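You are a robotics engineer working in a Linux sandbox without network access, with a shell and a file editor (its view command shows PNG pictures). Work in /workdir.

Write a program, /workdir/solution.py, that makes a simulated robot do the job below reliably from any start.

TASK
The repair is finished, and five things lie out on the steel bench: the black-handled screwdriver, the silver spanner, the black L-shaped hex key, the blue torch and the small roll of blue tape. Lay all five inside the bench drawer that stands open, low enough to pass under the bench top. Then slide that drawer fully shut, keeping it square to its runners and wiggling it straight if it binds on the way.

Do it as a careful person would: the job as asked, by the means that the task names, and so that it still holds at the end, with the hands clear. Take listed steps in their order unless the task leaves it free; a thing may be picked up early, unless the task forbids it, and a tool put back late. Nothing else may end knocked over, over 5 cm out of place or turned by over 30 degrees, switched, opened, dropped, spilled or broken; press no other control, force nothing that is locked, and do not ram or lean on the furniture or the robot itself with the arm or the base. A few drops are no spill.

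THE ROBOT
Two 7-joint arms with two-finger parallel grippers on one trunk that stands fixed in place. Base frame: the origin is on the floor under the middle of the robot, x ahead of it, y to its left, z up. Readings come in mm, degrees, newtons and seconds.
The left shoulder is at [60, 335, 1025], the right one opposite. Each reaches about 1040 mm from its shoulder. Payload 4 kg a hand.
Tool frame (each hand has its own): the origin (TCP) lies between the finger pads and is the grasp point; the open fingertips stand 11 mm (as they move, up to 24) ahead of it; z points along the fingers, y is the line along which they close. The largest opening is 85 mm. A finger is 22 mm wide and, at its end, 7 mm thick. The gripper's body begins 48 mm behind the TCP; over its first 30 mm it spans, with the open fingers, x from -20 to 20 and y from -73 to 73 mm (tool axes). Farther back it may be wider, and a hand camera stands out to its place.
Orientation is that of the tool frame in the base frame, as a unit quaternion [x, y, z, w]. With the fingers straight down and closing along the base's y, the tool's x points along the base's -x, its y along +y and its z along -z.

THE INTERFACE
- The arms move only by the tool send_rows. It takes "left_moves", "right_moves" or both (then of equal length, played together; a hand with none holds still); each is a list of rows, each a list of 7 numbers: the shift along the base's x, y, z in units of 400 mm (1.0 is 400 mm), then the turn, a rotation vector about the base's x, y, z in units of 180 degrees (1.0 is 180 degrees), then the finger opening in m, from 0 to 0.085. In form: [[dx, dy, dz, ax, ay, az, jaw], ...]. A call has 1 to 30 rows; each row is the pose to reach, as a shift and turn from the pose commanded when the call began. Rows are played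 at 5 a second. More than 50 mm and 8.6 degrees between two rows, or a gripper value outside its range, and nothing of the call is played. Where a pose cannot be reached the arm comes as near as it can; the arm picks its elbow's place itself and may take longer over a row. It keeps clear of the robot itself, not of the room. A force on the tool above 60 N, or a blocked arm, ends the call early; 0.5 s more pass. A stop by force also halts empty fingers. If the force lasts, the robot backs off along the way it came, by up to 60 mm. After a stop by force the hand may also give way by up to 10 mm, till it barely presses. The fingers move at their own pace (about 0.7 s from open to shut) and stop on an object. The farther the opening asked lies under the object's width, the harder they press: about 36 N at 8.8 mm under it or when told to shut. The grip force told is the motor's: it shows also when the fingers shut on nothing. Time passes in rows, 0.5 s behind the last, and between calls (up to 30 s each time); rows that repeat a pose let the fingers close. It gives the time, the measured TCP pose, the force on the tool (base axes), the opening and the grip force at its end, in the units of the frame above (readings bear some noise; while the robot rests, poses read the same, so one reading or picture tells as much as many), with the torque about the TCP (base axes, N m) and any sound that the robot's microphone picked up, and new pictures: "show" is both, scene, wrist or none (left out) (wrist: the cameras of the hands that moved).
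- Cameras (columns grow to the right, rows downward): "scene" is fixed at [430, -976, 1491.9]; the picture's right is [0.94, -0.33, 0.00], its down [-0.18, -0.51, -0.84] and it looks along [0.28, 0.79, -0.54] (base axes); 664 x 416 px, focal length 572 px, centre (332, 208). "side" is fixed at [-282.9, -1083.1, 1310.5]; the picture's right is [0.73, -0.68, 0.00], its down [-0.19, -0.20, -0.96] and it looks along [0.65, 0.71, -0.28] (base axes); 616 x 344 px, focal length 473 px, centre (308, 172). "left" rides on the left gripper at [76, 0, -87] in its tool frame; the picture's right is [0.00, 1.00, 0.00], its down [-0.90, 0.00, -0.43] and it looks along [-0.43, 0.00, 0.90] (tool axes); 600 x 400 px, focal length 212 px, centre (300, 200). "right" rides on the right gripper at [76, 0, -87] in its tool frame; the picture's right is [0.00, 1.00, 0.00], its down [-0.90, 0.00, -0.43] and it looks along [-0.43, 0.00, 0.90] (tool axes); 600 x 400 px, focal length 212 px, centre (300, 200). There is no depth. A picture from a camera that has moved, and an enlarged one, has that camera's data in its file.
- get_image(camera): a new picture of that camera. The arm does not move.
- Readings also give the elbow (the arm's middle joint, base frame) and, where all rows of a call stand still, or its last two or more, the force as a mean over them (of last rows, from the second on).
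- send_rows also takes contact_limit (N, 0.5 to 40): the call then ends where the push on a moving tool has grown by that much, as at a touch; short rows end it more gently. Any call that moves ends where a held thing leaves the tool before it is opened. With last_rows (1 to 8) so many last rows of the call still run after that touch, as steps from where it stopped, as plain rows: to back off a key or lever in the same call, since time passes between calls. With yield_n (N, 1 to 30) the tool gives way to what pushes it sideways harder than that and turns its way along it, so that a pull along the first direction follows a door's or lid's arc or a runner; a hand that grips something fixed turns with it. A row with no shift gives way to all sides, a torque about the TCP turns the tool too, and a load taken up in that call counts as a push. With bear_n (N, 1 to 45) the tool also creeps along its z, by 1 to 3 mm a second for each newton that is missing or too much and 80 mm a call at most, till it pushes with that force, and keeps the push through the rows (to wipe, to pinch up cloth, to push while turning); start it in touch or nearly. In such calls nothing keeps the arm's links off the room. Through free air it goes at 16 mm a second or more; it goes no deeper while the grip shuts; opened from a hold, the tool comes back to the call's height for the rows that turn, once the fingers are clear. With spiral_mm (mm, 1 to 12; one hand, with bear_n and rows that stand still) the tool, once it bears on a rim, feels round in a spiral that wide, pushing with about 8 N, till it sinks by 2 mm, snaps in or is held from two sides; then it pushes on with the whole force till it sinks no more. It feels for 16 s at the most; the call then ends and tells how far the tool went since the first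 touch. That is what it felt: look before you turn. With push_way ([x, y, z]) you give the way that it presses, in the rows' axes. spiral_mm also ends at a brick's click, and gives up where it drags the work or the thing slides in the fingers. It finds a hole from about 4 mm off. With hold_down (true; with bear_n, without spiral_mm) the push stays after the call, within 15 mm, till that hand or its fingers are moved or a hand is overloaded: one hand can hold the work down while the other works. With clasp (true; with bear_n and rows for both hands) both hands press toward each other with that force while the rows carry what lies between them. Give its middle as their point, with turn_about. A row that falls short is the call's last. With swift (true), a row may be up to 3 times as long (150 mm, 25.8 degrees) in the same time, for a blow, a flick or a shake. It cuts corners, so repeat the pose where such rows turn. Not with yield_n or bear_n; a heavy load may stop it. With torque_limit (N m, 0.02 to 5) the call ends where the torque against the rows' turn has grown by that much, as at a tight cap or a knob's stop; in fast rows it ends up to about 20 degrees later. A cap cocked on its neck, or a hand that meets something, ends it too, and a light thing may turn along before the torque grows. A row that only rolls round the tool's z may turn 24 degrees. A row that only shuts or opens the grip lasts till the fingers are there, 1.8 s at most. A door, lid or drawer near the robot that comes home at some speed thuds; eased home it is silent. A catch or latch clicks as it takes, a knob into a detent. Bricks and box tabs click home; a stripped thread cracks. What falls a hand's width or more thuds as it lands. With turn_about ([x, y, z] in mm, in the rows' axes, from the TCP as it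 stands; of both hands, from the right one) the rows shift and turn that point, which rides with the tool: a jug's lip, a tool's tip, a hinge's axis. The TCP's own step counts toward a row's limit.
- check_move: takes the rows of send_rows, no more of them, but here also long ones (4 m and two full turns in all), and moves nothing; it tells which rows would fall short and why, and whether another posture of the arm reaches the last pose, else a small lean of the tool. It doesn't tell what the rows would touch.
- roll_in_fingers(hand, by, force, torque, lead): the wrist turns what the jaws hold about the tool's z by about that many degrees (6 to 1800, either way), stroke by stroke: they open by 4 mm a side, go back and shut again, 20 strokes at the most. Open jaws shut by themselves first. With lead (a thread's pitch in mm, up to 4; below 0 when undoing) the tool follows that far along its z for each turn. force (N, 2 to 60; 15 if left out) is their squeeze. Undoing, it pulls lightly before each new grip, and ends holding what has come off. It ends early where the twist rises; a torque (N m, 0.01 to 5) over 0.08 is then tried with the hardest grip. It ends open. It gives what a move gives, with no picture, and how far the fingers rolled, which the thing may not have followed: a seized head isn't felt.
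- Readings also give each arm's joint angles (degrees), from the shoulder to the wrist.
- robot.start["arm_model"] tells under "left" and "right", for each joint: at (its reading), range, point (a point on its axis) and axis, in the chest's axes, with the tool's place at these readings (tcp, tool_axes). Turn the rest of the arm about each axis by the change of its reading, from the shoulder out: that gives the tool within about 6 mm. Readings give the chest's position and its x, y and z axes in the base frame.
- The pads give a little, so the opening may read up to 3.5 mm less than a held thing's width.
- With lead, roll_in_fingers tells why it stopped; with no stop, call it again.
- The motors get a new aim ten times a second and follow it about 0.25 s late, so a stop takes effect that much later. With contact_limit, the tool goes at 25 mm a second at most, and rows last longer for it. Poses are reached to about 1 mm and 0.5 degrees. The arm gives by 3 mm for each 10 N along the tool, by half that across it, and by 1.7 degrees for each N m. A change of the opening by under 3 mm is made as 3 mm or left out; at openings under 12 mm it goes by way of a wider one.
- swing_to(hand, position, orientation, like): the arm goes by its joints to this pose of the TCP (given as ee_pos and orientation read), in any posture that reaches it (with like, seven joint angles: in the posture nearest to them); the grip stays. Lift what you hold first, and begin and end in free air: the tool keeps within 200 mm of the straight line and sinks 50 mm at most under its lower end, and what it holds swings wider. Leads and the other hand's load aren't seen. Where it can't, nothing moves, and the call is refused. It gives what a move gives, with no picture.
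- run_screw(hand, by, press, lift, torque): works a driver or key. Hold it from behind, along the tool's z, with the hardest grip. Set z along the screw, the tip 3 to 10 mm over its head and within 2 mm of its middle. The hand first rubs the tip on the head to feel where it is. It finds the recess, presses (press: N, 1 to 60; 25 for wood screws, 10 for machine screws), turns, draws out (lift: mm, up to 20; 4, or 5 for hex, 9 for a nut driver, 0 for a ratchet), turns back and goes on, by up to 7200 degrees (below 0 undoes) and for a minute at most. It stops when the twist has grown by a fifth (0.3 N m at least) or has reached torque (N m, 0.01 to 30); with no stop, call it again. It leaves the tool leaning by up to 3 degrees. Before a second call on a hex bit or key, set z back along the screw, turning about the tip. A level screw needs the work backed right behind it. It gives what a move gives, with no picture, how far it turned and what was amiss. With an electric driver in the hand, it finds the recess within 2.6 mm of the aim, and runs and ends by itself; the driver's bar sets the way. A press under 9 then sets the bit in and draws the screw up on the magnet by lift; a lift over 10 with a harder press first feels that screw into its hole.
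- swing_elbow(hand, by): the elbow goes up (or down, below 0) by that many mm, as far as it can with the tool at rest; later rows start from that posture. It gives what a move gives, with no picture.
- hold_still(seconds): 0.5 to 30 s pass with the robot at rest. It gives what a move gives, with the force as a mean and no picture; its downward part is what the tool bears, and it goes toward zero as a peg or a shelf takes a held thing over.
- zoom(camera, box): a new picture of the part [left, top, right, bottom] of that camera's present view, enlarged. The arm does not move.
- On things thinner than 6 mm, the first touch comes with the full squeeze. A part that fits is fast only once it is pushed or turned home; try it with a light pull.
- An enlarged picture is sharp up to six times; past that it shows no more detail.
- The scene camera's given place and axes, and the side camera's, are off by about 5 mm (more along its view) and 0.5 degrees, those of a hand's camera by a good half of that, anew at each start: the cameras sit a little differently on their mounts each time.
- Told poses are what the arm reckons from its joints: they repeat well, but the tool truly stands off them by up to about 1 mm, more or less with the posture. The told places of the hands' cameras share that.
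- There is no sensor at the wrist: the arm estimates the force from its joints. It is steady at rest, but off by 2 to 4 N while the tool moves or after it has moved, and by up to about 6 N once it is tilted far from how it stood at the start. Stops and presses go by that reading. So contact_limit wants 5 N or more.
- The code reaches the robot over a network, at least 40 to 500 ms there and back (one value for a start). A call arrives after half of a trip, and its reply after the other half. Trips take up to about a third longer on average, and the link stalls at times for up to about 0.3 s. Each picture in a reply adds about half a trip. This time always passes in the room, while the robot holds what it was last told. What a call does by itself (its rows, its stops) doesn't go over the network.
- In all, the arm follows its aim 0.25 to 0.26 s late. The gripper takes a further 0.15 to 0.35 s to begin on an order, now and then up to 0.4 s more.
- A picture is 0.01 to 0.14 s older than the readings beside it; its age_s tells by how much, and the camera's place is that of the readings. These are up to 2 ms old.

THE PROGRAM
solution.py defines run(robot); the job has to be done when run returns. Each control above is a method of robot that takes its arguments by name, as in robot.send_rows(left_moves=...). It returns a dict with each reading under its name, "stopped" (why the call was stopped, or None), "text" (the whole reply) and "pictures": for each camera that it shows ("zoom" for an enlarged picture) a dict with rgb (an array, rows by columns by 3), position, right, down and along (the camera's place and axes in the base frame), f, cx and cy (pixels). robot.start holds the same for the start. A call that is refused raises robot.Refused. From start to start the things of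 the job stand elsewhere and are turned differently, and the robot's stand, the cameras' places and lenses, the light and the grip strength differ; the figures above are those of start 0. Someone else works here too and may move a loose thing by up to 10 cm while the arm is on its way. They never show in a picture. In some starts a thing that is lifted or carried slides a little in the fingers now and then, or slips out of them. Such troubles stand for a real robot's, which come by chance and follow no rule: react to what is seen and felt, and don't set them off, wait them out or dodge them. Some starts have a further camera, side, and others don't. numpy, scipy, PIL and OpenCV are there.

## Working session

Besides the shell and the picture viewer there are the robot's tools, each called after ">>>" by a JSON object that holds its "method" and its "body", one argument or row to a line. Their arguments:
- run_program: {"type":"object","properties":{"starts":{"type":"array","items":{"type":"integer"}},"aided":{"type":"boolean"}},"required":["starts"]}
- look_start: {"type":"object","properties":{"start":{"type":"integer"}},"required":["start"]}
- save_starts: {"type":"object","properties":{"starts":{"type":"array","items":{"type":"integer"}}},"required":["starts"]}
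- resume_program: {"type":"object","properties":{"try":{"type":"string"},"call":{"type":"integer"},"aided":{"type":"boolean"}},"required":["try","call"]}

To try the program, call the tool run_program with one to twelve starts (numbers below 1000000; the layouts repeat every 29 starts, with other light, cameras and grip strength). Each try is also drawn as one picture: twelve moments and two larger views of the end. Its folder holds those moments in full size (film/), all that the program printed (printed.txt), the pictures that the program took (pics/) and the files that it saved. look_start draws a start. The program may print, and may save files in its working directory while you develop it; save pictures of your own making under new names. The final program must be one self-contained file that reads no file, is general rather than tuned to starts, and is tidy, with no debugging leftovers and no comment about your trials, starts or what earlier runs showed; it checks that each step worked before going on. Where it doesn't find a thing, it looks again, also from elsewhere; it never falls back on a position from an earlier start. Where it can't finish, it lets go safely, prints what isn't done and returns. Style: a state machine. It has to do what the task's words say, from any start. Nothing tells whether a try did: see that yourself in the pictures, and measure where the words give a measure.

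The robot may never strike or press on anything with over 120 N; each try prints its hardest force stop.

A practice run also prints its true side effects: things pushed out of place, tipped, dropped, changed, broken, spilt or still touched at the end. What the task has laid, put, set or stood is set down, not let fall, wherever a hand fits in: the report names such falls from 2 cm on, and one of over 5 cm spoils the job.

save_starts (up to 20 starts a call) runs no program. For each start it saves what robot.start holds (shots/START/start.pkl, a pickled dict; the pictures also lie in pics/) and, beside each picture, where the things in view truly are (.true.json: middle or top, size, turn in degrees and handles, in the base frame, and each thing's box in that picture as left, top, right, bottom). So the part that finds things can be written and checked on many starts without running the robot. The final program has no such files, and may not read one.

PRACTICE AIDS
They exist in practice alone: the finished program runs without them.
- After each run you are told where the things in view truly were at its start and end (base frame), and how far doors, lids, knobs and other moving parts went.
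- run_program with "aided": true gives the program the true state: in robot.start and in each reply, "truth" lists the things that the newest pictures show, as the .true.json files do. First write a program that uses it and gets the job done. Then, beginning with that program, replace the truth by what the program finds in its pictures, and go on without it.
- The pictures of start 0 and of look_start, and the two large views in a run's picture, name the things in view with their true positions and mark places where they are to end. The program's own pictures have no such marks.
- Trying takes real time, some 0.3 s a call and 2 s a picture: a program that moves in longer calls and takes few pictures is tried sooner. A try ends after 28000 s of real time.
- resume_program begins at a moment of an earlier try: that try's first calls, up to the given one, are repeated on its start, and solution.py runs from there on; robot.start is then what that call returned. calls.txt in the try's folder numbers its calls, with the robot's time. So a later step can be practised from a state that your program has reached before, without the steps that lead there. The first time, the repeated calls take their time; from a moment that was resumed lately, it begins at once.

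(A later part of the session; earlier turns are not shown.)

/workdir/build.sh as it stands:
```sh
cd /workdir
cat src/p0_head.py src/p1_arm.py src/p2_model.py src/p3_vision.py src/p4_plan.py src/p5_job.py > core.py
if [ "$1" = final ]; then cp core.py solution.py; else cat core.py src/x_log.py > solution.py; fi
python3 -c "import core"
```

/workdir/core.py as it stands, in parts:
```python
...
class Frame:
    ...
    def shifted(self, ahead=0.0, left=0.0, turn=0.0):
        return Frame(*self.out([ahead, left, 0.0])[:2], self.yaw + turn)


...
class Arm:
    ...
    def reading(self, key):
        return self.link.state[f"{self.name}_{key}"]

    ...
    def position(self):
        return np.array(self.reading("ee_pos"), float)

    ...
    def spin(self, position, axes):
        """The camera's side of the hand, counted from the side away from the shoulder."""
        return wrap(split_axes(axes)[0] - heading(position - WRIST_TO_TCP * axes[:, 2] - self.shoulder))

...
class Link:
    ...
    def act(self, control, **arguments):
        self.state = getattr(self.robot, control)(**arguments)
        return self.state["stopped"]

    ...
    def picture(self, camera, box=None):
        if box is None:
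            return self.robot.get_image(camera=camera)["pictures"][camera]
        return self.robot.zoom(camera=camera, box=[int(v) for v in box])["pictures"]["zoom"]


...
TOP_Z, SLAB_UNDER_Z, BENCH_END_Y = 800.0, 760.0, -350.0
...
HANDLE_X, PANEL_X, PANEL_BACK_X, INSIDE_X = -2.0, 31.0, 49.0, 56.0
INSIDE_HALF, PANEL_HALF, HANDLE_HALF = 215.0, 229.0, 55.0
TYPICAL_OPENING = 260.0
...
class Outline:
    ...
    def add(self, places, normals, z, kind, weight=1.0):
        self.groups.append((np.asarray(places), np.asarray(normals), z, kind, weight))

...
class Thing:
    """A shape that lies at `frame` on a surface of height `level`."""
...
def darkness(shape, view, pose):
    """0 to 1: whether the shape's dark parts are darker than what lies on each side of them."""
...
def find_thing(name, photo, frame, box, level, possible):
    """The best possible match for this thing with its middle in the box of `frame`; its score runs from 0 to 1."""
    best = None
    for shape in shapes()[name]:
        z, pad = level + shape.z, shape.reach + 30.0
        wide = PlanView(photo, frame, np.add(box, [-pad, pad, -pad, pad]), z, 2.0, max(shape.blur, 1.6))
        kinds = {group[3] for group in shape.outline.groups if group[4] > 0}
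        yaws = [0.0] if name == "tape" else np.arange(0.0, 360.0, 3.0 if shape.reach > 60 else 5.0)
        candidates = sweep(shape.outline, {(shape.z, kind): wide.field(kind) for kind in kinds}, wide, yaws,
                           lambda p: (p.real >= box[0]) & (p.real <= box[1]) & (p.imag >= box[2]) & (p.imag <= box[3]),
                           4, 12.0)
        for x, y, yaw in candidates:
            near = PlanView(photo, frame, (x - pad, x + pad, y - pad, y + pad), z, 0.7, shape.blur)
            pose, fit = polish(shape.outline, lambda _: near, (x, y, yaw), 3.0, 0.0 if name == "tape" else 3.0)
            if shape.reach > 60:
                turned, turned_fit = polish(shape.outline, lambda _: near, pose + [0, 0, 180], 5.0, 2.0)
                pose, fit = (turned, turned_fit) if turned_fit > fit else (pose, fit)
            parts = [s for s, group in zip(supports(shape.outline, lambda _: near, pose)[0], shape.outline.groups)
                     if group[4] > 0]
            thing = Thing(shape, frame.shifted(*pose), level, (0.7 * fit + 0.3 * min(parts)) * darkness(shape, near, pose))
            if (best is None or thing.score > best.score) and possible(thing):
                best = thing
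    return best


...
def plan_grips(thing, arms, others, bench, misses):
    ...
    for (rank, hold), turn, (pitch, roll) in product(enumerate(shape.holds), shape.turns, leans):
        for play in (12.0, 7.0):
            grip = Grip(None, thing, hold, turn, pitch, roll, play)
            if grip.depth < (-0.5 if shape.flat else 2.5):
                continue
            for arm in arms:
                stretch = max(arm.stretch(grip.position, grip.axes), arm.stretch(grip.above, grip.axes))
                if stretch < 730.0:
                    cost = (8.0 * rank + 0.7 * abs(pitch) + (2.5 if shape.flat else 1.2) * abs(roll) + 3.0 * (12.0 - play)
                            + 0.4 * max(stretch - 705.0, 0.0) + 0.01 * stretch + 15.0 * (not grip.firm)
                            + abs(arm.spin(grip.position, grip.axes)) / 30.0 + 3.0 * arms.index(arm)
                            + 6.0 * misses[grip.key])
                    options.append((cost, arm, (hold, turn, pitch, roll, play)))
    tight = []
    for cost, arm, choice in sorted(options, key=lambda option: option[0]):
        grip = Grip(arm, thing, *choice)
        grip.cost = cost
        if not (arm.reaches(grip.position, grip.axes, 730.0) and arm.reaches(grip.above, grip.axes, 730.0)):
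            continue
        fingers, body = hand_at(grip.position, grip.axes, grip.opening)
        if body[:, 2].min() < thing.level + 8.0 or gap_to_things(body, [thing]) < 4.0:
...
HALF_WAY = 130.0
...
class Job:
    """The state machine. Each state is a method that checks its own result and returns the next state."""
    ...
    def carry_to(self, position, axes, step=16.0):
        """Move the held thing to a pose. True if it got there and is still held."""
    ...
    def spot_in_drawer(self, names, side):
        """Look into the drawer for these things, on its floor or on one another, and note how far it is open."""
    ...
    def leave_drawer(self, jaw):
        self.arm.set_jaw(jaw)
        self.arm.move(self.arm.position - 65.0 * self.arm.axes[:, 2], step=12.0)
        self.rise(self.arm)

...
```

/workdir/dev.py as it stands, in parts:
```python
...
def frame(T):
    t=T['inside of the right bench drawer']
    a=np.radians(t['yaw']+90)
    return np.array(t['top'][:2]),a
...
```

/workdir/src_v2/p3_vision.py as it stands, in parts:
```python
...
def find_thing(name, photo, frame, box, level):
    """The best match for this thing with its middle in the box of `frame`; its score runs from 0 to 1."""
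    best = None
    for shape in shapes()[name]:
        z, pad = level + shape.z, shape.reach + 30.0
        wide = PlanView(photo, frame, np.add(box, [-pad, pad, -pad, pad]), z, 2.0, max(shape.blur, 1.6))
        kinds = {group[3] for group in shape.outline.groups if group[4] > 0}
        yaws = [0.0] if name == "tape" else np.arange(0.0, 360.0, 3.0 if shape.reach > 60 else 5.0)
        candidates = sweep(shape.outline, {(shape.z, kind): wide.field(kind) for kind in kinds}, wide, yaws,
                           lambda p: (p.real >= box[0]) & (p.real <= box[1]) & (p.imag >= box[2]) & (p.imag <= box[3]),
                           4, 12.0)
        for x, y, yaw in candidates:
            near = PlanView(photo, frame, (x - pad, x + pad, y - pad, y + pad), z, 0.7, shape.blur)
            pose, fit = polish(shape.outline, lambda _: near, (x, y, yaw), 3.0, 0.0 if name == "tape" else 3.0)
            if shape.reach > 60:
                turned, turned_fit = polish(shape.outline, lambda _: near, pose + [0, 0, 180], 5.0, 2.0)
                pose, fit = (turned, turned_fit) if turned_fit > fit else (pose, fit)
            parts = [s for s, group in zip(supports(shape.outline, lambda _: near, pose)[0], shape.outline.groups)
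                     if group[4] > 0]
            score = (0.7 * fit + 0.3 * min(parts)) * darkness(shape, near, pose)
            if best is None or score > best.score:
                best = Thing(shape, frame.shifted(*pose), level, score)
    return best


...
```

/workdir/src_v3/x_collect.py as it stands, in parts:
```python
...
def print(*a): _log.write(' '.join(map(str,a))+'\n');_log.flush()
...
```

```bash
cd /workdir && cat src/p5_job.py; cat src/x_log.py
```

```text
# ---------------------------------------------------------------- the job

ORDER = ("screwdriver", "spanner", "hex key", "tape", "torch")
TOP_BOX = np.array([-10.0, 530.0, BENCH_END_Y - 5.0, 630.0])
# Views of the top: x and y of the spot looked at, the distance, and the camera's side.
STATIONS = ((220, -150, 400, 0), (220, 230, 400, 0), (120, 40, 330, 90), (100, 330, 300, -90), (300, 420, 330, 0),
            (380, 60, 330, 0), (380, -200, 330, 0), (100, -240, 300, 90))
TRAVEL_Z = 905.0
HALF_WAY = 130.0
BENCH_SURE = 0.17
VIEWS_AGREE = (10.0, 26.0, 2.5, 9.0)  # in the bench's x, y and yaw, and the drawer's opening
MOST_TRIES = 12


class Job:
    """The state machine. Each state is a method that checks its own result and returns the next state."""

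    def __init__(self, robot):
        self.link = Link(robot)
        self.arms = [Arm(self.link, name) for name in HANDS]
        self.arm = self.bench = None
        self.lying, self.laid = {}, {}
        self.went_inside = set()
        self.sides = {}
        self.name = self.grip = self.place = None
        self.holding = self.shut = False
        self.tries, self.misses = Counter(), Counter()
        self.shunned = []
        self.stations = cycle(STATIONS)

    def run(self):
        state = self.find_bench
        while state is not None:
            state = self.enter(state)

    def enter(self, state):
        try:
            return state()
        except self.link.robot.Refused as refusal:
            print(f"A call in the state {state.__name__} was refused: {refusal}")
            if state == self.finish:
                return self.report
            return self.finish if self.holding or self.spent("refusals", 3) else self.choose

    def spent(self, what, most):
        """Count one more try of something; True once there were too many."""
        self.tries[what] += 1
        return self.tries[what] > most

    @property
    def missing(self):
        return [name for name in ORDER if name not in self.lying and name not in self.laid]

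    @property
    def arms_by_turn(self):
        return sorted(self.arms, key=lambda arm: arm is not self.arm)

    def is_upset(self, thing):
        """Whether the thing hangs over an edge, or lies on another side than when it was first inspected."""
        shape = thing.shape
        return shape.hangs > 0.0 or shape.side != self.sides.get(shape.name, shape.side)

    def plan(self, name):
        thing, plan = self.lying[name], None
        if self.is_upset(thing) and self.tries[name] < MOST_TRIES - 4:
            others = [other for other in (*self.lying.values(), *self.laid.values()) if other is not thing]
            plan = plan_righting(thing, self.sides.get(name, 1), self.arms_by_turn, others, self.bench, self.misses)
        return plan or plan_move(name, self.lying, self.laid, self.arms_by_turn, self.bench, self.misses)

    def still_holds(self):
        self.holding = self.holding and self.arm.reading("width") > max(1.5, 0.4 * self.grip.hold.width)
        return self.holding

    # ------------------------------------------------------------ moving

    @staticmethod
    def rise(arm, height=TRAVEL_Z):
        if arm.position[2] < height - 5.0:
            arm.move(arm.pulled_in(np.append(arm.position[:2], height), arm.axes))

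    def fly(self, arm, position, axes):
        """Take the empty hand to a pose high over the things; by the joints where the plain way fails."""
        self.rise(arm)
        upright = tool_down(split_axes(arm.axes)[0])
        if arm.axes[2, 2] > -0.8 and arm.reaches(arm.position, upright):
            arm.move(arm.position, upright)
        if arm.move(position, axes, arc=True):
            self.rise(arm, 1010.0)
            arm.swing(arm.pulled_in(np.append(position[:2], max(position[2], 1010.0)), axes), axes)
            arm.move(position, axes, arc=True)

    def park(self, arm):
        position, axes = arm.shoulder + rot_z(65.0 * arm.side) @ [460.0, 0.0, 20.0], tool_down(65.0 * arm.side)
        if not arm.is_at(position, axes, 30.0, 20.0):
            self.fly(arm, position, axes)
        if abs(arm.reading("joint angles")[2]) > 30.0:
            arm.swing(position, axes)

    def travel(self, arm, position, axes, jaw=85.0):
        """Take the empty hand to a pose, passing over the things, with the other arm parked. True if it got there."""
        if arm is not self.arm:
            self.park(next(other for other in self.arms if other is not arm))
            self.arm = arm
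        self.rise(arm)
        arm.jaw = jaw
        self.fly(arm, arm.pulled_in(np.append(position[:2], max(position[2], TRAVEL_Z)), axes, 730.0), axes)
        arm.raise_elbow()
        for _ in range(2):
            if not arm.is_at(position, axes, 2.0, 1.0):
                arm.move(position, axes, step=25.0, settle=1)
        return arm.is_at(position, axes)

    def carry_to(self, position, axes, step=16.0):
        """Move the held thing to a pose. True if it got there and is still held."""
        for _ in range(2):
            self.arm.move(position, axes, step=step, turn=6.0)
            if not self.still_holds() or self.arm.is_at(position, axes, 6.0, 3.0):
                return self.holding
            self.arm.raise_elbow()
        return False

    def let_go(self):
        """Open the fingers and draw them away: along the tool over the top, straight up in the drawer."""
        arm = self.arm
        arm.set_jaw(self.grip.release)
        self.holding = False
        away = -arm.axes[:, 2] if arm.position[2] > TOP_Z else UP
        arm.move(arm.pulled_in(arm.position + 40.0 * away, arm.axes, 730.0), step=10.0)
        self.rise(arm)

    # ------------------------------------------------------------ looking

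    def look(self, target, distance, yaws, arms=None):
        """A hand's picture of the target, or None if no hand gets there."""
        view = plan_look(target, distance, yaws, arms or self.arms_by_turn)
        if view is None:
            return None
        self.travel(*view)
        return self.link.picture(self.arm.name)

    def look_at_drawer(self, bench, side, arms=None):
        return self.look(bench.out([-110.0, 0.0, 750.0]), 330.0, [bench.yaw + 90.0 * side], arms)

    def measure_bench(self, guess):
        """The bench from two opposite views of its drawer, whose camera errors cancel; None unless both agree."""
        fits = []
        for side in (1, -1):
            picture = self.look_at_drawer(guess, side, [self.arm] if fits else None)
            if picture is not None:
                frame, opening, score = fit_bench(picture, guess, 30.0)
                if score < BENCH_SURE:
                    return None
                fits.append([*guess.into(frame.origin)[:2], wrap(frame.yaw - guess.yaw), opening])
        if not fits or (np.ptp(fits, axis=0) > VIEWS_AGREE).any():
            return None
        *pose, opening = np.mean(fits, 0)
        return Bench(guess.shifted(*pose), opening)

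    def spot_on_top(self, picture, box=TOP_BOX):
        """The things not yet in the drawer that this picture shows on the top."""
        if picture is None:
            return {}
        found = find_on_top([name for name in ORDER if name not in self.laid], picture, self.bench, box)
        return {name: thing for name, thing in found.items() if thing.score >= SURE[name]}

    def spot_near(self, thing):
        """Look at the chosen thing from near by, with the arm that is to take it; gives its neighbours on the top too."""
        if thing.level < TOP_Z:
            found = self.spot_in_drawer([*self.laid, self.name], 1)
            return {name: thing for name, thing in found.items() if name == self.name}
        yaws = split_axes(self.grip.axes)[0] + np.array([0.0, 180.0, 90.0, -90.0])
        picture = self.look(thing.middle, 230.0, yaws, sorted(self.arms, key=lambda arm: arm is not self.grip.arm))
        x, y, _ = self.bench.into(thing.middle)
        box = np.clip([x - 190.0, x + 190.0, y - 190.0, y + 190.0], TOP_BOX[[0, 0, 2, 2]], TOP_BOX[[1, 1, 3, 3]])
        found = self.spot_on_top(picture, box)
        return {name: thing for name, thing in found.items() if thing.slant < 45.0 or name == self.name}

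    def spot_in_drawer(self, names, side):
        """Look into the drawer for these things, on its floor or on one another, and note how far it is open."""
        picture, spotted = self.look_at_drawer(self.bench, side), {}
        if picture is None:
            return spotted
        _, opening, score = fit_bench(picture, self.bench, 5.0)
        if score >= BENCH_SURE and abs(opening - self.bench.opening) > 7.0:
            self.bench.opening = opening
        for rise in (0.0, 22.0):
            if len(spotted) < len(names):
                found = find_in_drawer(names, picture, self.bench, rise)
                spotted = {**{name: thing for name, thing in found.items() if self.believes(thing)}, **spotted}
        return spotted

    def believes(self, thing):
        """Whether a match in the drawer is good enough; a weaker one will do where the thing was laid."""
        name = thing.shape.name
        expected = name in self.laid and np.linalg.norm(thing.middle - self.laid[name].middle) < 15.0
        return thing.score >= SURE[name] * (0.7 if expected else 1.0)

    # ------------------------------------------------------------ states: finding

    def find_bench(self):
        if self.spent("find bench", 4):
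            return self.finish
        pictures = self.link.robot.start["pictures"]
        if self.tries["find bench"] > 1:
            for arm in self.arms:
                turn = arm.side * (70.0 - 20.0 * self.tries["find bench"])
                self.fly(arm, arm.shoulder + rot_z(turn) @ [500.0, 0.0, 100.0], tool_down(turn, 15.0))
            self.arm = None
            pictures = {camera: self.link.picture(camera) for camera in pictures}
        for guess in guess_benches(pictures):
            self.bench = self.measure_bench(guess)
            if self.bench is not None:
                return self.survey
        return self.find_bench

    def survey(self):
        """Look over the top from one place after another till every thing is accounted for."""
        for x, y, distance, side in islice(self.stations, len(STATIONS)):
            if not self.missing:
                break
            yaws = self.bench.yaw + np.array([side, -side or 90.0])
            for name, thing in self.spot_on_top(self.look(self.bench.out([x, y, TOP_Z]), distance, yaws)).items():
                if name not in self.lying or thing.score > self.lying[name].score:
                    self.lying[name] = thing
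        return self.choose

    def choose(self):
        """Take the next thing that has room for the fingers; tight ones wait for their neighbours to go."""
        if self.bench is None:
            return self.find_bench
        plans = []
        for name in sorted(self.lying, key=lambda name: (self.lying[name].level, ORDER.index(name))):
            plan = self.plan(name) if self.tries[name] < MOST_TRIES else None
            fell_in = self.lying[name].level < TOP_Z
            if plan is not None:
                plans.append((min(plan[0].gap, ROOMY), name, plan))
                if plan[0].gap >= ROOMY or fell_in:
                    break
            elif fell_in:
                self.laid[name] = self.lying.pop(name)
        if not plans:
            return self.take_stock
        _, self.name, (self.grip, self.place) = max(plans, key=lambda option: option[0])
        return self.inspect

    def inspect(self):
        """Look at the chosen thing from near by and plan its grip afresh."""
        if self.spent(self.name, MOST_TRIES):
            return self.choose
        before = self.lying.pop(self.name)
        self.lying.update(self.spot_near(before))
        if self.name not in self.lying:
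            return self.survey
        thing = self.lying[self.name]
        if thing.shape.side:
            self.sides.setdefault(self.name, thing.shape.side)
        if thing.level == TOP_Z:
            self.went_inside.discard(self.name)
        plan = self.plan(self.name)
        if plan is None or plan[0].gap < min(self.grip.gap, ROOMY) - 2.0:
            return self.choose
        self.grip, self.place = plan
        if np.linalg.norm(thing.middle - before.middle) > 45.0:
            return self.inspect
        return self.draw_near if isinstance(self.grip, Rake) else self.approach

    # ------------------------------------------------------------ states: moving one thing

    def draw_near(self):
        """Set the fingertips down behind a thing that is too far for a grip, and draw it nearer."""
        rake, arm = self.grip, self.grip.arm
        if self.travel(arm, rake.above, rake.axes, rake.opening):
            arm.feel_to(rake.position, rake.axes, 5.0)
            way = self.place.middle - rake.thing.middle
            arm.move(arm.position + way + 0.5 * UP, rake.axes, step=5.0, contact_limit=12.0)
            arm.move(arm.position + rake.line.axes @ [8.0, 0.0, STAND_OFF], rake.axes, step=10.0)
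            self.lying[self.name] = self.place
        return self.inspect

    def approach(self):
        """Bring the open fingers over the thing and see that it still lies between them."""
        grip = self.grip
        if not self.travel(grip.arm, grip.above, grip.axes):
            self.misses[grip.key] += 3
            return self.inspect
        if grip.thing.level < TOP_Z:
            return self.grasp
        seen = refit(grip.thing, self.link.picture(self.arm.name))
        return self.grasp if seen.score >= 0.7 * SURE[self.name] else self.inspect

    def grasp(self):
        """Lower the fingers, for a flat thing till they touch the top, and shut them; the width must be the thing's."""
        arm, grip = self.arm, self.grip
        arm.set_jaw(grip.opening)
        if arm.feel_to(grip.position, grip.axes, 6.0, 4.0 if grip.thing.shape.flat else 0.0) < 2.5:
            arm.set_jaw(0.0)
            if abs(arm.reading("width") - grip.hold.width) < 3.0 + 0.08 * grip.hold.width:
                self.holding, self.shunned = True, []
                return self.carry
            arm.set_jaw(grip.opening)
        self.misses[grip.key] += 1
        arm.move(grip.above, grip.axes, step=15.0)
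        return self.inspect

    def carry(self):
        """Take the thing over its place, keeping over the top or the drawer all the way."""
        others = [thing for name, thing in self.lying.items() if name != self.name]
        for leg, (position, axes) in enumerate(plan_carry(self.grip, self.place, others, self.bench)):
            if not self.carry_to(position, axes, 16.0 if leg else 10.0):
                return self.put_back if self.holding else self.recover
        return self.set_down

    def set_down(self):
        """Lower the thing till it rests and let it go. Where it meets something too early, try another place."""
        arm, grip, over = self.arm, self.grip, self.arm.position
        position, axes = grip.carrying(self.place.frame, self.place.level)
        short = arm.feel_to(position, axes, 8.0)
        if not self.still_holds() and short > 18.0:
            return self.recover
        if self.place.level == TOP_Z:
            self.let_go()
            self.lying[self.name] = self.place
            return self.inspect
        if short <= (18.0 if len(self.shunned) < 2 else 46.0):
            self.let_go()
            self.laid[self.name] = self.place
            del self.lying[self.name]
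            return self.confirm
        self.shunned.append(self.bench.into(self.place.middle)[:2])
        slot = plan_slot(grip, self.laid, self.lying, self.arms, self.bench, self.shunned)
        if self.carry_to(over, axes) and slot is not None and len(self.shunned) < 4:
            self.place = slot[1]
            position, axes = grip.carrying(self.place.frame, FLOOR_Z)
            if self.carry_to(np.append(position[:2], over[2]), axes):
                return self.set_down
        return self.put_back if self.holding else self.recover

    def put_back(self):
        """This grip doesn't get the thing to its place: return it to where it lay, to take it another way."""
        grip = self.grip
        self.misses[grip.key] += 3
        over = grip.arm.pulled_in(grip.on_top + HIGH_LIFT * UP, grip.axes, 730.0)
        if not (self.carry_to(np.append(self.arm.position[:2], over[2]), self.arm.axes) and self.carry_to(over, grip.axes)):
            return self.finish if self.holding else self.recover
        self.arm.feel_to(grip.position, grip.axes, 8.0)
        self.let_go()
        return self.inspect

    def confirm(self):
        """See how the things lie in the drawer now."""
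        side = np.sign(wrap(split_axes(self.arm.axes)[0] - self.bench.yaw)) or 1.0
        self.laid.update(self.spot_in_drawer(list(self.laid), side))
        return self.choose

    def recover(self):
        """The thing has left the fingers: look for it on the top near by, then in the drawer, to take it up again."""
        print(f"The {self.name} slipped out of the fingers.")
        x, y, _ = self.bench.into(self.arm.position)
        self.let_go()
        del self.lying[self.name]
        target, yaw = self.bench.out([max(x, 60.0), y, TOP_Z]), split_axes(self.arm.axes)[0]
        self.lying.update(self.spot_on_top(self.look(target, 300.0, yaw + np.array([0.0, 90.0, -90.0, 180.0]))))
        for side in (1, -1):
            if self.name in self.missing:
                self.laid.update(self.spot_in_drawer([*self.laid, self.name], side))
        if x < 0.0 or self.name in self.laid:
            self.went_inside.add(self.name)
        if self.name in self.laid and self.laid[self.name].level == FLOOR_Z:
            self.lying[self.name] = self.laid.pop(self.name)
        return self.survey

    def take_stock(self):
        """Before the drawer is shut: see each thing in it, and search the top afresh for any that doesn't show."""
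        seen = {}
        for side in (1, -1):
            if len(seen) < len(ORDER):
                seen.update(self.spot_in_drawer(ORDER, side))
        self.went_inside |= set(self.laid)
        self.laid, self.lying = seen, {}
        if self.missing and not self.spent("take stock", 2):
            return self.survey
        return self.push_panel if self.went_inside.issuperset(self.missing) else self.finish

    # ------------------------------------------------------------ states: shutting the drawer

    def wiggle(self, position, axes):
        """Ease the held drawer back a little and rock it from side to side, ending square."""
        across = self.bench.axes[:, 1]
        self.arm.play([(position + 2.0 * k * across, rot_z(2.5 * k) @ axes)
                       for k in (0, 0, 1, 1, 0, -1, -1, 0, 1, 0, -1, 0, 0)])

    def slide(self, pose_at, goal, step=4.0):
        """Slide the held drawer in along its runners to the opening `goal`. True if it got there."""
        arm, bench = self.arm, self.bench
        for newtons in (18.0, 22.0, 26.0, 30.0, 35.0, 40.0):
            stopped = arm.move(*pose_at(goal), step=step, contact_limit=newtons)
            bench.opening = goal + float((pose_at(goal)[0] - arm.position) @ bench.axes[:, 0])
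            if bench.opening < goal + 8.0:
                return True
            if stopped in (None, FELL_SHORT, SLIPPED):
                return False
            self.wiggle(*pose_at(bench.opening + 6.0))
        return False

    def take_hold(self, pose_of, goal, stand_off, jaw):
        """Shut the fingers on the drawer, each try in another way. Gives the pose for an opening, or None."""
        pushes = plan_pushes(pose_of, self.bench, self.arms_by_turn if not self.tries[pose_of] else self.arms, goal)
        self.tries[pose_of] += 1
        if not pushes:
            return None
        arm, pose_at = pushes[(self.tries[pose_of] - 1) % len(pushes)]
        position, axes = pose_at(self.bench.opening)
        if self.travel(arm, position - stand_off * axes[:, 2], axes, jaw) and arm.feel_to(position, axes, 10.0) < 4.0:
            arm.set_jaw(0.0)
            if 5.0 < arm.reading("width") < 32.0:
                return pose_at
        return None

    def leave_drawer(self, jaw):
        self.arm.set_jaw(jaw)
        self.arm.move(self.arm.position - 65.0 * self.arm.axes[:, 2], step=12.0)
        self.rise(self.arm)

    def push_panel(self):
        """Take the drawer's front by the middle of its top edge and slide it half way in."""
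        if self.bench.opening < HALF_WAY + 12.0:
            return self.push_handle
        if self.tries[panel_pose] >= 4:
            return self.finish
        pose_at = self.take_hold(panel_pose, HALF_WAY, 60.0, 55.0)
        if pose_at is not None:
            self.slide(pose_at, HALF_WAY)
        self.leave_drawer(45.0)
        return self.push_panel

    def push_handle(self):
        """Take the handle by its middle and ease the drawer home, till it stops where it is shut."""
        if self.tries[handle_pose] >= 8:
            return self.finish
        bench, pose_at = self.bench, self.take_hold(handle_pose, 0.0, 60.0, 32.0)
        if pose_at is not None and all(bench.opening < goal or self.slide(pose_at, goal) for goal in (60.0, 12.0)):
            for newtons in (10.0, 16.0, 22.0):
                before, stopped = bench.opening, self.arm.move(*pose_at(-20.0), step=0.8, contact_limit=newtons)
                bench.opening = float((pose_at(0.0)[0] - self.arm.position) @ bench.axes[:, 0])
                felt = stopped not in (None, FELL_SHORT, SLIPPED)
                self.shut = felt and bench.opening < 4.0 and before - bench.opening < 2.0
                if self.shut:
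                    break
        self.leave_drawer(28.0)
        return self.finish if self.shut else self.push_handle

    # ------------------------------------------------------------ states: ending

    def finish(self):
        """Put down what is still held and take both hands clear."""
        if self.holding and self.still_holds():
            level = TOP_Z if self.bench.into(self.arm.position)[0] > 0.0 else FLOOR_Z
            height = self.grip.on_top[2] - TOP_Z
            self.arm.feel_to(np.append(self.arm.position[:2], level + height), self.arm.axes, 8.0)
            self.let_go()
        for arm in self.arms_by_turn:
            self.park(arm)
        return self.report

    def report(self):
        unseen = [name for name in ORDER if name not in self.laid]
        undone = [f"the {name} is not {'seen ' * (name in self.went_inside)}in the drawer" for name in unseen]
        undone += [] if self.shut else ["the drawer is not shut"]
        print(f"Not done: {'; '.join(undone)}." if undone else "All five things are in the drawer and it is shut.")


def run(robot):
    Job(robot).run()


import pickle, time, traceback
np.set_printoptions(suppress=True)
_log = open('log.txt', 'w')
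def L(*a): _log.write(' '.join(map(str, a)) + '\n'); _log.flush()
TN = {'screwdriver':'cross screwdriver','spanner':'spanner','hex key':'hex key','tape':'insulating tape','torch':'torch'}
class Proxy:
    def __init__(s, r):
        s.r = r; s.start = r.start; s.Refused = r.Refused; s.n = 0; s.T = {}; s.job = None; s.state = ''; s.upd(r.start)
    def upd(s, o):
        for t in o.get('truth') or []:
            old = s.T.get(t['name'])
            if old and 'centre' in t and t['name'] in TN.values() and s.state in ('approach', 'inspect', 'survey') and t['centre'][2] > 790 and s.job.tries['c', t['name']] == 0:
                d = np.array(t['centre']) - old['centre']
                if np.linalg.norm(d) > 15: L('  MOVED', s.state, t['name'], old['centre'], d.round(), round(wrap(t['yaw'] - old['yaw'])), 'out', [round(np.hypot(*(t['centre'] - a.shoulder)[:2])) for a in s.job.arms])
            s.T[t['name']] = t
    def __getattr__(s, k):
        f = getattr(s.r, k)
        def g(**kw):
            s.n += 1
            try: o = f(**kw)
            except s.Refused as e:
                L('  REFUSED', s.n, k, e); raise
            s.upd(o); j = s.job
            if k in ('get_image', 'zoom'):
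                p = list(o['pictures'].values())[0]
                b = j.bench
                pickle.dump(dict(pic=p, truth=dict(s.T), fresh=[t['name'] for t in o.get('truth') or []], state=s.state, name=j.name, laid=list(j.laid), bench=b and (*b.origin[:2], b.yaw, b.opening)), open(f'p{s.n:03d}_{s.state}.pkl', 'wb'))
                L('  ', s.n, k)
            else:
                h = 'left' if 'left_moves' in kw or kw.get('hand') == 'left' else j.arm.name if k == 'hold_still' else 'right'
                p = np.array(o[h + '_ee_pos']); p = j.bench.into(p) if j.bench else p
                rows = kw.get(h + '_moves', [])
                L('  ', s.n, f"t{o['time_s']:.0f}", k[:5], h[0], len(rows), kw.get('contact_limit', ''), p.round(1), 'w', o[h + '_width'], 'F', o[h + '_ft_force'], 'q3', o[h + '_joint angles'][2], (o['stopped'] or '').replace('the force on the tool changed by as much as was asked','TOUCH').replace('stopped in ','').split('; the commanded')[0][:110], o.get('heard') or '')
            return o
        return g
class Dev(Job):
    def enter(s, st):
        r = s.link.robot; r.state = st.__name__; t = time.process_time()
        L('STATE', st.__name__, s.name or '')
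        if st.__name__ in ('grasp', 'draw_near'): s.tries['c', TN[s.name]] += 1
        nx = super().enter(st)
        if st.__name__ in ('inspect', 'survey', 'confirm', 'recover', 'take_stock'):
            o = []
            for n, th in list(s.lying.items()) + list(s.laid.items()):
                tr = r.T.get(TN[n]); e = th.frame.into(np.array(tr['centre'])).round(0)[:2] if tr else ''
                o.append(f"{n[:2]}{'*' if n in s.laid else ''} {th.score:.2f} {s.bench.into(th.middle)[:2].round(0)} {e}")
            L('  SEEN', ' | '.join(o))
        if st.__name__ == 'inspect' and isinstance(s.grip, Rake):
            g = s.grip; L('  RAKE', g.arm.name, g.pitch, g.opening, s.bench.into(g.position).round(1), s.bench.into(s.place.middle).round(1), 'gap', round(g.gap), 'veer', round(wrap(g.line.yaw - heading(g.thing.middle - g.arm.shoulder))))
        elif st.__name__ == 'inspect' and s.grip:
            g = s.grip; L('  GRIP', g.arm.name, 'hold', g.hold.x, 'turn', g.turn, 'pitch', g.pitch, 'roll', g.roll, 'open', g.opening, 'firm', g.firm, 'gap', round(g.gap), 'pos', s.bench.into(g.position).round(1), 'place', s.bench.into(s.place.middle).round(), round(wrap(s.place.frame.yaw - s.bench.yaw)))
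        if time.process_time() - t > 4: L('  CPU', round(time.process_time() - t, 1))
        return nx
_refit = refit
def refit(thing, picture):
    t = _refit(thing, picture); L('  REFIT', round(t.score, 2), thing.frame.into(t.frame.origin)[:2].round(1), round(wrap(t.frame.yaw - thing.frame.yaw), 1)); return t
def run(robot):
    r = Proxy(robot); j = Dev(r); r.job = j
    try: j.run()
    except Exception:
        L(traceback.format_exc()); raise
```

```bash
cd /workdir && diff -r src src_v3; awk 'length > 120 {print FILENAME":"FNR": "length}' src/p*.py; python3 -m pyflakes core.py 2>&1 | head; python3 - <<'E'
import ast,re,collections
s=open('core.py').read()
t=ast.parse(s)
names=set()
for n in ast.walk(t):
    if isinstance(n,(ast.FunctionDef,ast.ClassDef)): names.add(n.name)
    if isinstance(n,ast.Name) and isinstance(n.ctx,ast.Store) and n.id.isupper(): names.add(n.id)
    if isinstance(n,ast.Attribute) and isinstance(n.ctx,ast.Store): names.add(n.attr)
    if isinstance(n,ast.alias): names.add(n.asname or n.name)
for n in sorted(names):
    c=len(re.findall(r'\b'+re.escape(n)+r'\b',s))
    if c<2: print('unused',n)
E
grep -n "picture(" core.py; grep -n "beyond\|last_joint\|mean force" core.py
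```

```text
src/p3_vision.py:203: 123
src/p4_plan.py:100: 122
src/p5_job.py:167: 122
src/p5_job.py:343: 124
python3.13: No module named pyflakes
unused HANDLE_HALF
277:    def picture(self, camera, box=None):
1326:        return self.link.picture(self.arm.name)
1396:            pictures = {camera: self.link.picture(camera) for camera in pictures}
1475:        seen = refit(grip.thing, self.link.picture(self.arm.name))
133:        return np.array(self.link.state.get(f"{self.name}_mean force", self.reading("ft_force")), float)
165:    def path(self, start, goal, step, turn, arc=False, last_joint=0.0):
174:        if abs(spin0) > 120.0 and abs(last_joint) > 90.0 and spin0 * self.side * last_joint > 0:
219:    def feel_to(self, position, axes, newtons, beyond=0.0):
220:        """Go slowly to a pose, or up to `beyond` past it, and stop at a touch. Returns how far short the tool is.
229:                stopped = self.move(position + beyond * way, axes, step=2.0, settle=1, contact_limit=newtons)
```

```bash
cd /workdir && grep -n "\.force\b" core.py; python3 - <<'E'
import re
def sub(f,a,b):
    s=open(f).read(); assert s.count(a)==1,(f,a,s.count(a)); open(f,'w').write(s.replace(a,b))
sub('src/p1_arm.py','''    @property
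    def force(self):
        return np.array(self.link.state.get(f"{self.name}_mean force", self.reading("ft_force")), float)

''','')
sub('src/p1_arm.py','''    def picture(self, camera, box=None):
        if box is None:
            return self.robot.get_image(camera=camera)["pictures"][camera]
        return self.robot.zoom(camera=camera, box=[int(v) for v in box])["pictures"]["zoom"]
''','''    def picture(self, camera):
        return self.robot.get_image(camera=camera)["pictures"][camera]
''')
sub('src/p2_model.py','INSIDE_HALF, PANEL_HALF, HANDLE_HALF = 215.0, 229.0, 55.0','INSIDE_HALF, PANEL_HALF = 215.0, 229.0')
sub('src/p3_vision.py','''            thing = Thing(shape, frame.shifted(*pose), level, (0.7 * fit + 0.3 * min(parts)) * darkness(shape, near, pose))
''','''            score = (0.7 * fit + 0.3 * min(parts)) * darkness(shape, near, pose)
            thing = Thing(shape, frame.shifted(*pose), level, score)
''')
sub('src/p4_plan.py','''                    cost = (8.0 * rank + 0.7 * abs(pitch) + (2.5 if shape.flat else 1.2) * abs(roll) + 3.0 * (12.0 - play)
                            + 0.4 * max(stretch - 705.0, 0.0) + 0.01 * stretch + 15.0 * (not grip.firm)
                            + abs(arm.spin(grip.position, grip.axes)) / 30.0 + 3.0 * arms.index(arm)
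                            + 6.0 * misses[grip.key])
''','''                    cost = (8.0 * rank + 0.7 * abs(pitch) + (2.5 if shape.flat else 1.2) * abs(roll)
                            + 3.0 * (12.0 - play) + 0.4 * max(stretch - 705.0, 0.0) + 0.01 * stretch
                            + 15.0 * (not grip.firm) + abs(arm.spin(grip.position, grip.axes)) / 30.0
                            + 3.0 * arms.index(arm) + 6.0 * misses[grip.key])
''')
sub('src/p5_job.py','''        """Look at the chosen thing from near by, with the arm that is to take it; gives its neighbours on the top too."""
        if thing.level < TOP_Z:
            found = self.spot_in_drawer([*self.laid, self.name], 1)
            return {name: thing for name, thing in found.items() if name == self.name}
''','''        """The chosen thing, and its neighbours on the top, seen from near by with the arm that is to take it."""
        if thing.level < TOP_Z:
            found = self.spot_in_drawer([*self.laid, self.name], 1)
            return {name: match for name, match in found.items() if name == self.name}
''')
sub('src/p5_job.py','''        return {name: thing for name, thing in found.items() if thing.slant < 45.0 or name == self.name}
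''','''        return {name: match for name, match in found.items() if match.slant < 45.0 or name == self.name}
''')
sub('src/p5_job.py','''        if not (self.carry_to(np.append(self.arm.position[:2], over[2]), self.arm.axes) and self.carry_to(over, grip.axes)):
''','''        lifted = self.carry_to(np.append(self.arm.position[:2], over[2]), self.arm.axes)
        if not (lifted and self.carry_to(over, grip.axes)):
''')
sub('src/p5_job.py','''                return self.report
            return self.finish if self.holding''','''                return self.report
            if state in (self.push_panel, self.push_handle):
                return self.back_off
            return self.finish if self.holding''')
sub('src/p5_job.py','''        return self.finish if self.shut else self.push_handle

''','''        return self.finish if self.shut else self.push_handle

    def back_off(self):
        """A push was broken off: take the fingers off the drawer, see how far it is open and begin again."""
        self.leave_drawer(32.0)
        return self.finish if self.shut else self.push_panel

''')
E
sed -n '/def back_off/,/+5p/p' src/p5_job.py | head -8
```

```text
    def back_off(self):
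        """A push was broken off: take the fingers off the drawer, see how far it is open and begin again."""
        self.leave_drawer(32.0)
        return self.finish if self.shut else self.push_panel

    # ------------------------------------------------------------ states: ending

    def finish(self):
```

```bash
cd /workdir && sed -i 's/take the fingers off the drawer, see how far it is open and begin again\./take the fingers off the drawer and begin again./' src/p5_job.py && cat > src/x_refuse.py <<'E'


_slide = Job.slide
def slide(self, pose_at, goal, step=4.0):
    if not self.tries['hack', goal] and goal in (HALF_WAY, 12.0):
        self.tries['hack', goal] = 1
        self.link.act("send_rows", left_moves=[[1.0, 0, 0, 0, 0, 0, 0.05]])
    return _slide(self, pose_at, goal, step)
Job.slide = slide
E
sh build.sh && cat src/x_refuse.py >> solution.py && awk 'length > 120 {print FILENAME":"FNR": "length}' core.py; python3 -c "import ast;ast.parse(open('solution.py').read())"
```

```text
(no output)
```

>>> {"method": "run_program", "body": {
  "starts": [1047]
}}

```text
start 1047: the program ran to its end; ended at 459 s after 191 calls; force stops 0; side effects: none; picture: runs/042_start1047/film.png
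truly, at the start (base frame, mm): hex key middle [734.0, -258.0, 803.0], turned -117.0 degrees; inside of the right bench drawer top [470.0, -48.0, 639.0], turned -90.0 degrees; cross screwdriver middle [655.0, -14.0, 815.0], turned 11.0 degrees; spanner middle [502.0, -82.0, 804.0], turned 77.0 degrees; insulating tape middle [627.0, 233.0, 809.0], turned -41.0 degrees; torch middle [836.0, -13.0, 822.0], turned -95.0 degrees; right bench drawer middle [368.0, -48.0, 673.0], slid to 260.0 (shut 0.0, open 340.0)
truly, at the end (base frame, mm): hex key middle [660.0, -187.0, 642.0], turned -90.0 degrees; cross screwdriver middle [599.0, -144.0, 654.0], turned -88.0 degrees; spanner middle [643.0, -29.0, 643.0], turned 91.0 degrees; insulating tape middle [639.0, 99.0, 648.0], turned -113.0 degrees; torch middle [590.0, 58.0, 660.0], turned -75.0 degrees; right bench drawer middle [628.0, -48.0, 673.0], slid to 0.0 (shut 0.0, open 340.0)
truly, parts that move: right bench drawer slides from 0 (shut) to 340 (open) mm: 260 at the start, -0 to 260 on the way, 0 at the end; left bench drawer slides from 0 (shut) to 340 (open) mm: 0 at the start, 0 to 0 on the way, 0 at the end
A call in the state push_panel was refused: row 1 steps farther than a row can; nothing moved
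A call in the state push_handle was refused: row 1 steps farther than a row can; nothing moved
All five things are in the drawer and it is shut.
```

```bash
cd /workdir && rm -rf src_v4 && cp -r src src_v4 && sh build.sh final && cmp core.py solution.py && wc -l solution.py && grep -n "open(\|pickle\|truth\|import\|print(" solution.py && md5sum solution.py
```

```text
1663 solution.py
6:from collections import Counter, namedtuple
7:from contextlib import suppress
8:from functools import lru_cache, partial
9:from itertools import cycle, islice, permutations, product
11:import cv2
12:import numpy as np
13:from scipy import fft
14:from scipy.spatial.distance import cdist
15:from scipy.spatial.transform import Rotation
1222:            print(f"A call in the state {state.__name__} was refused: {refusal}")
1542:        print(f"The {self.name} slipped out of the fingers.")
1659:        print(f"Not done: {'; '.join(undone)}." if undone else "All five things are in the drawer and it is shut.")
d1ac5dba3e7daf801e44b07a62b3339b  solution.py
```

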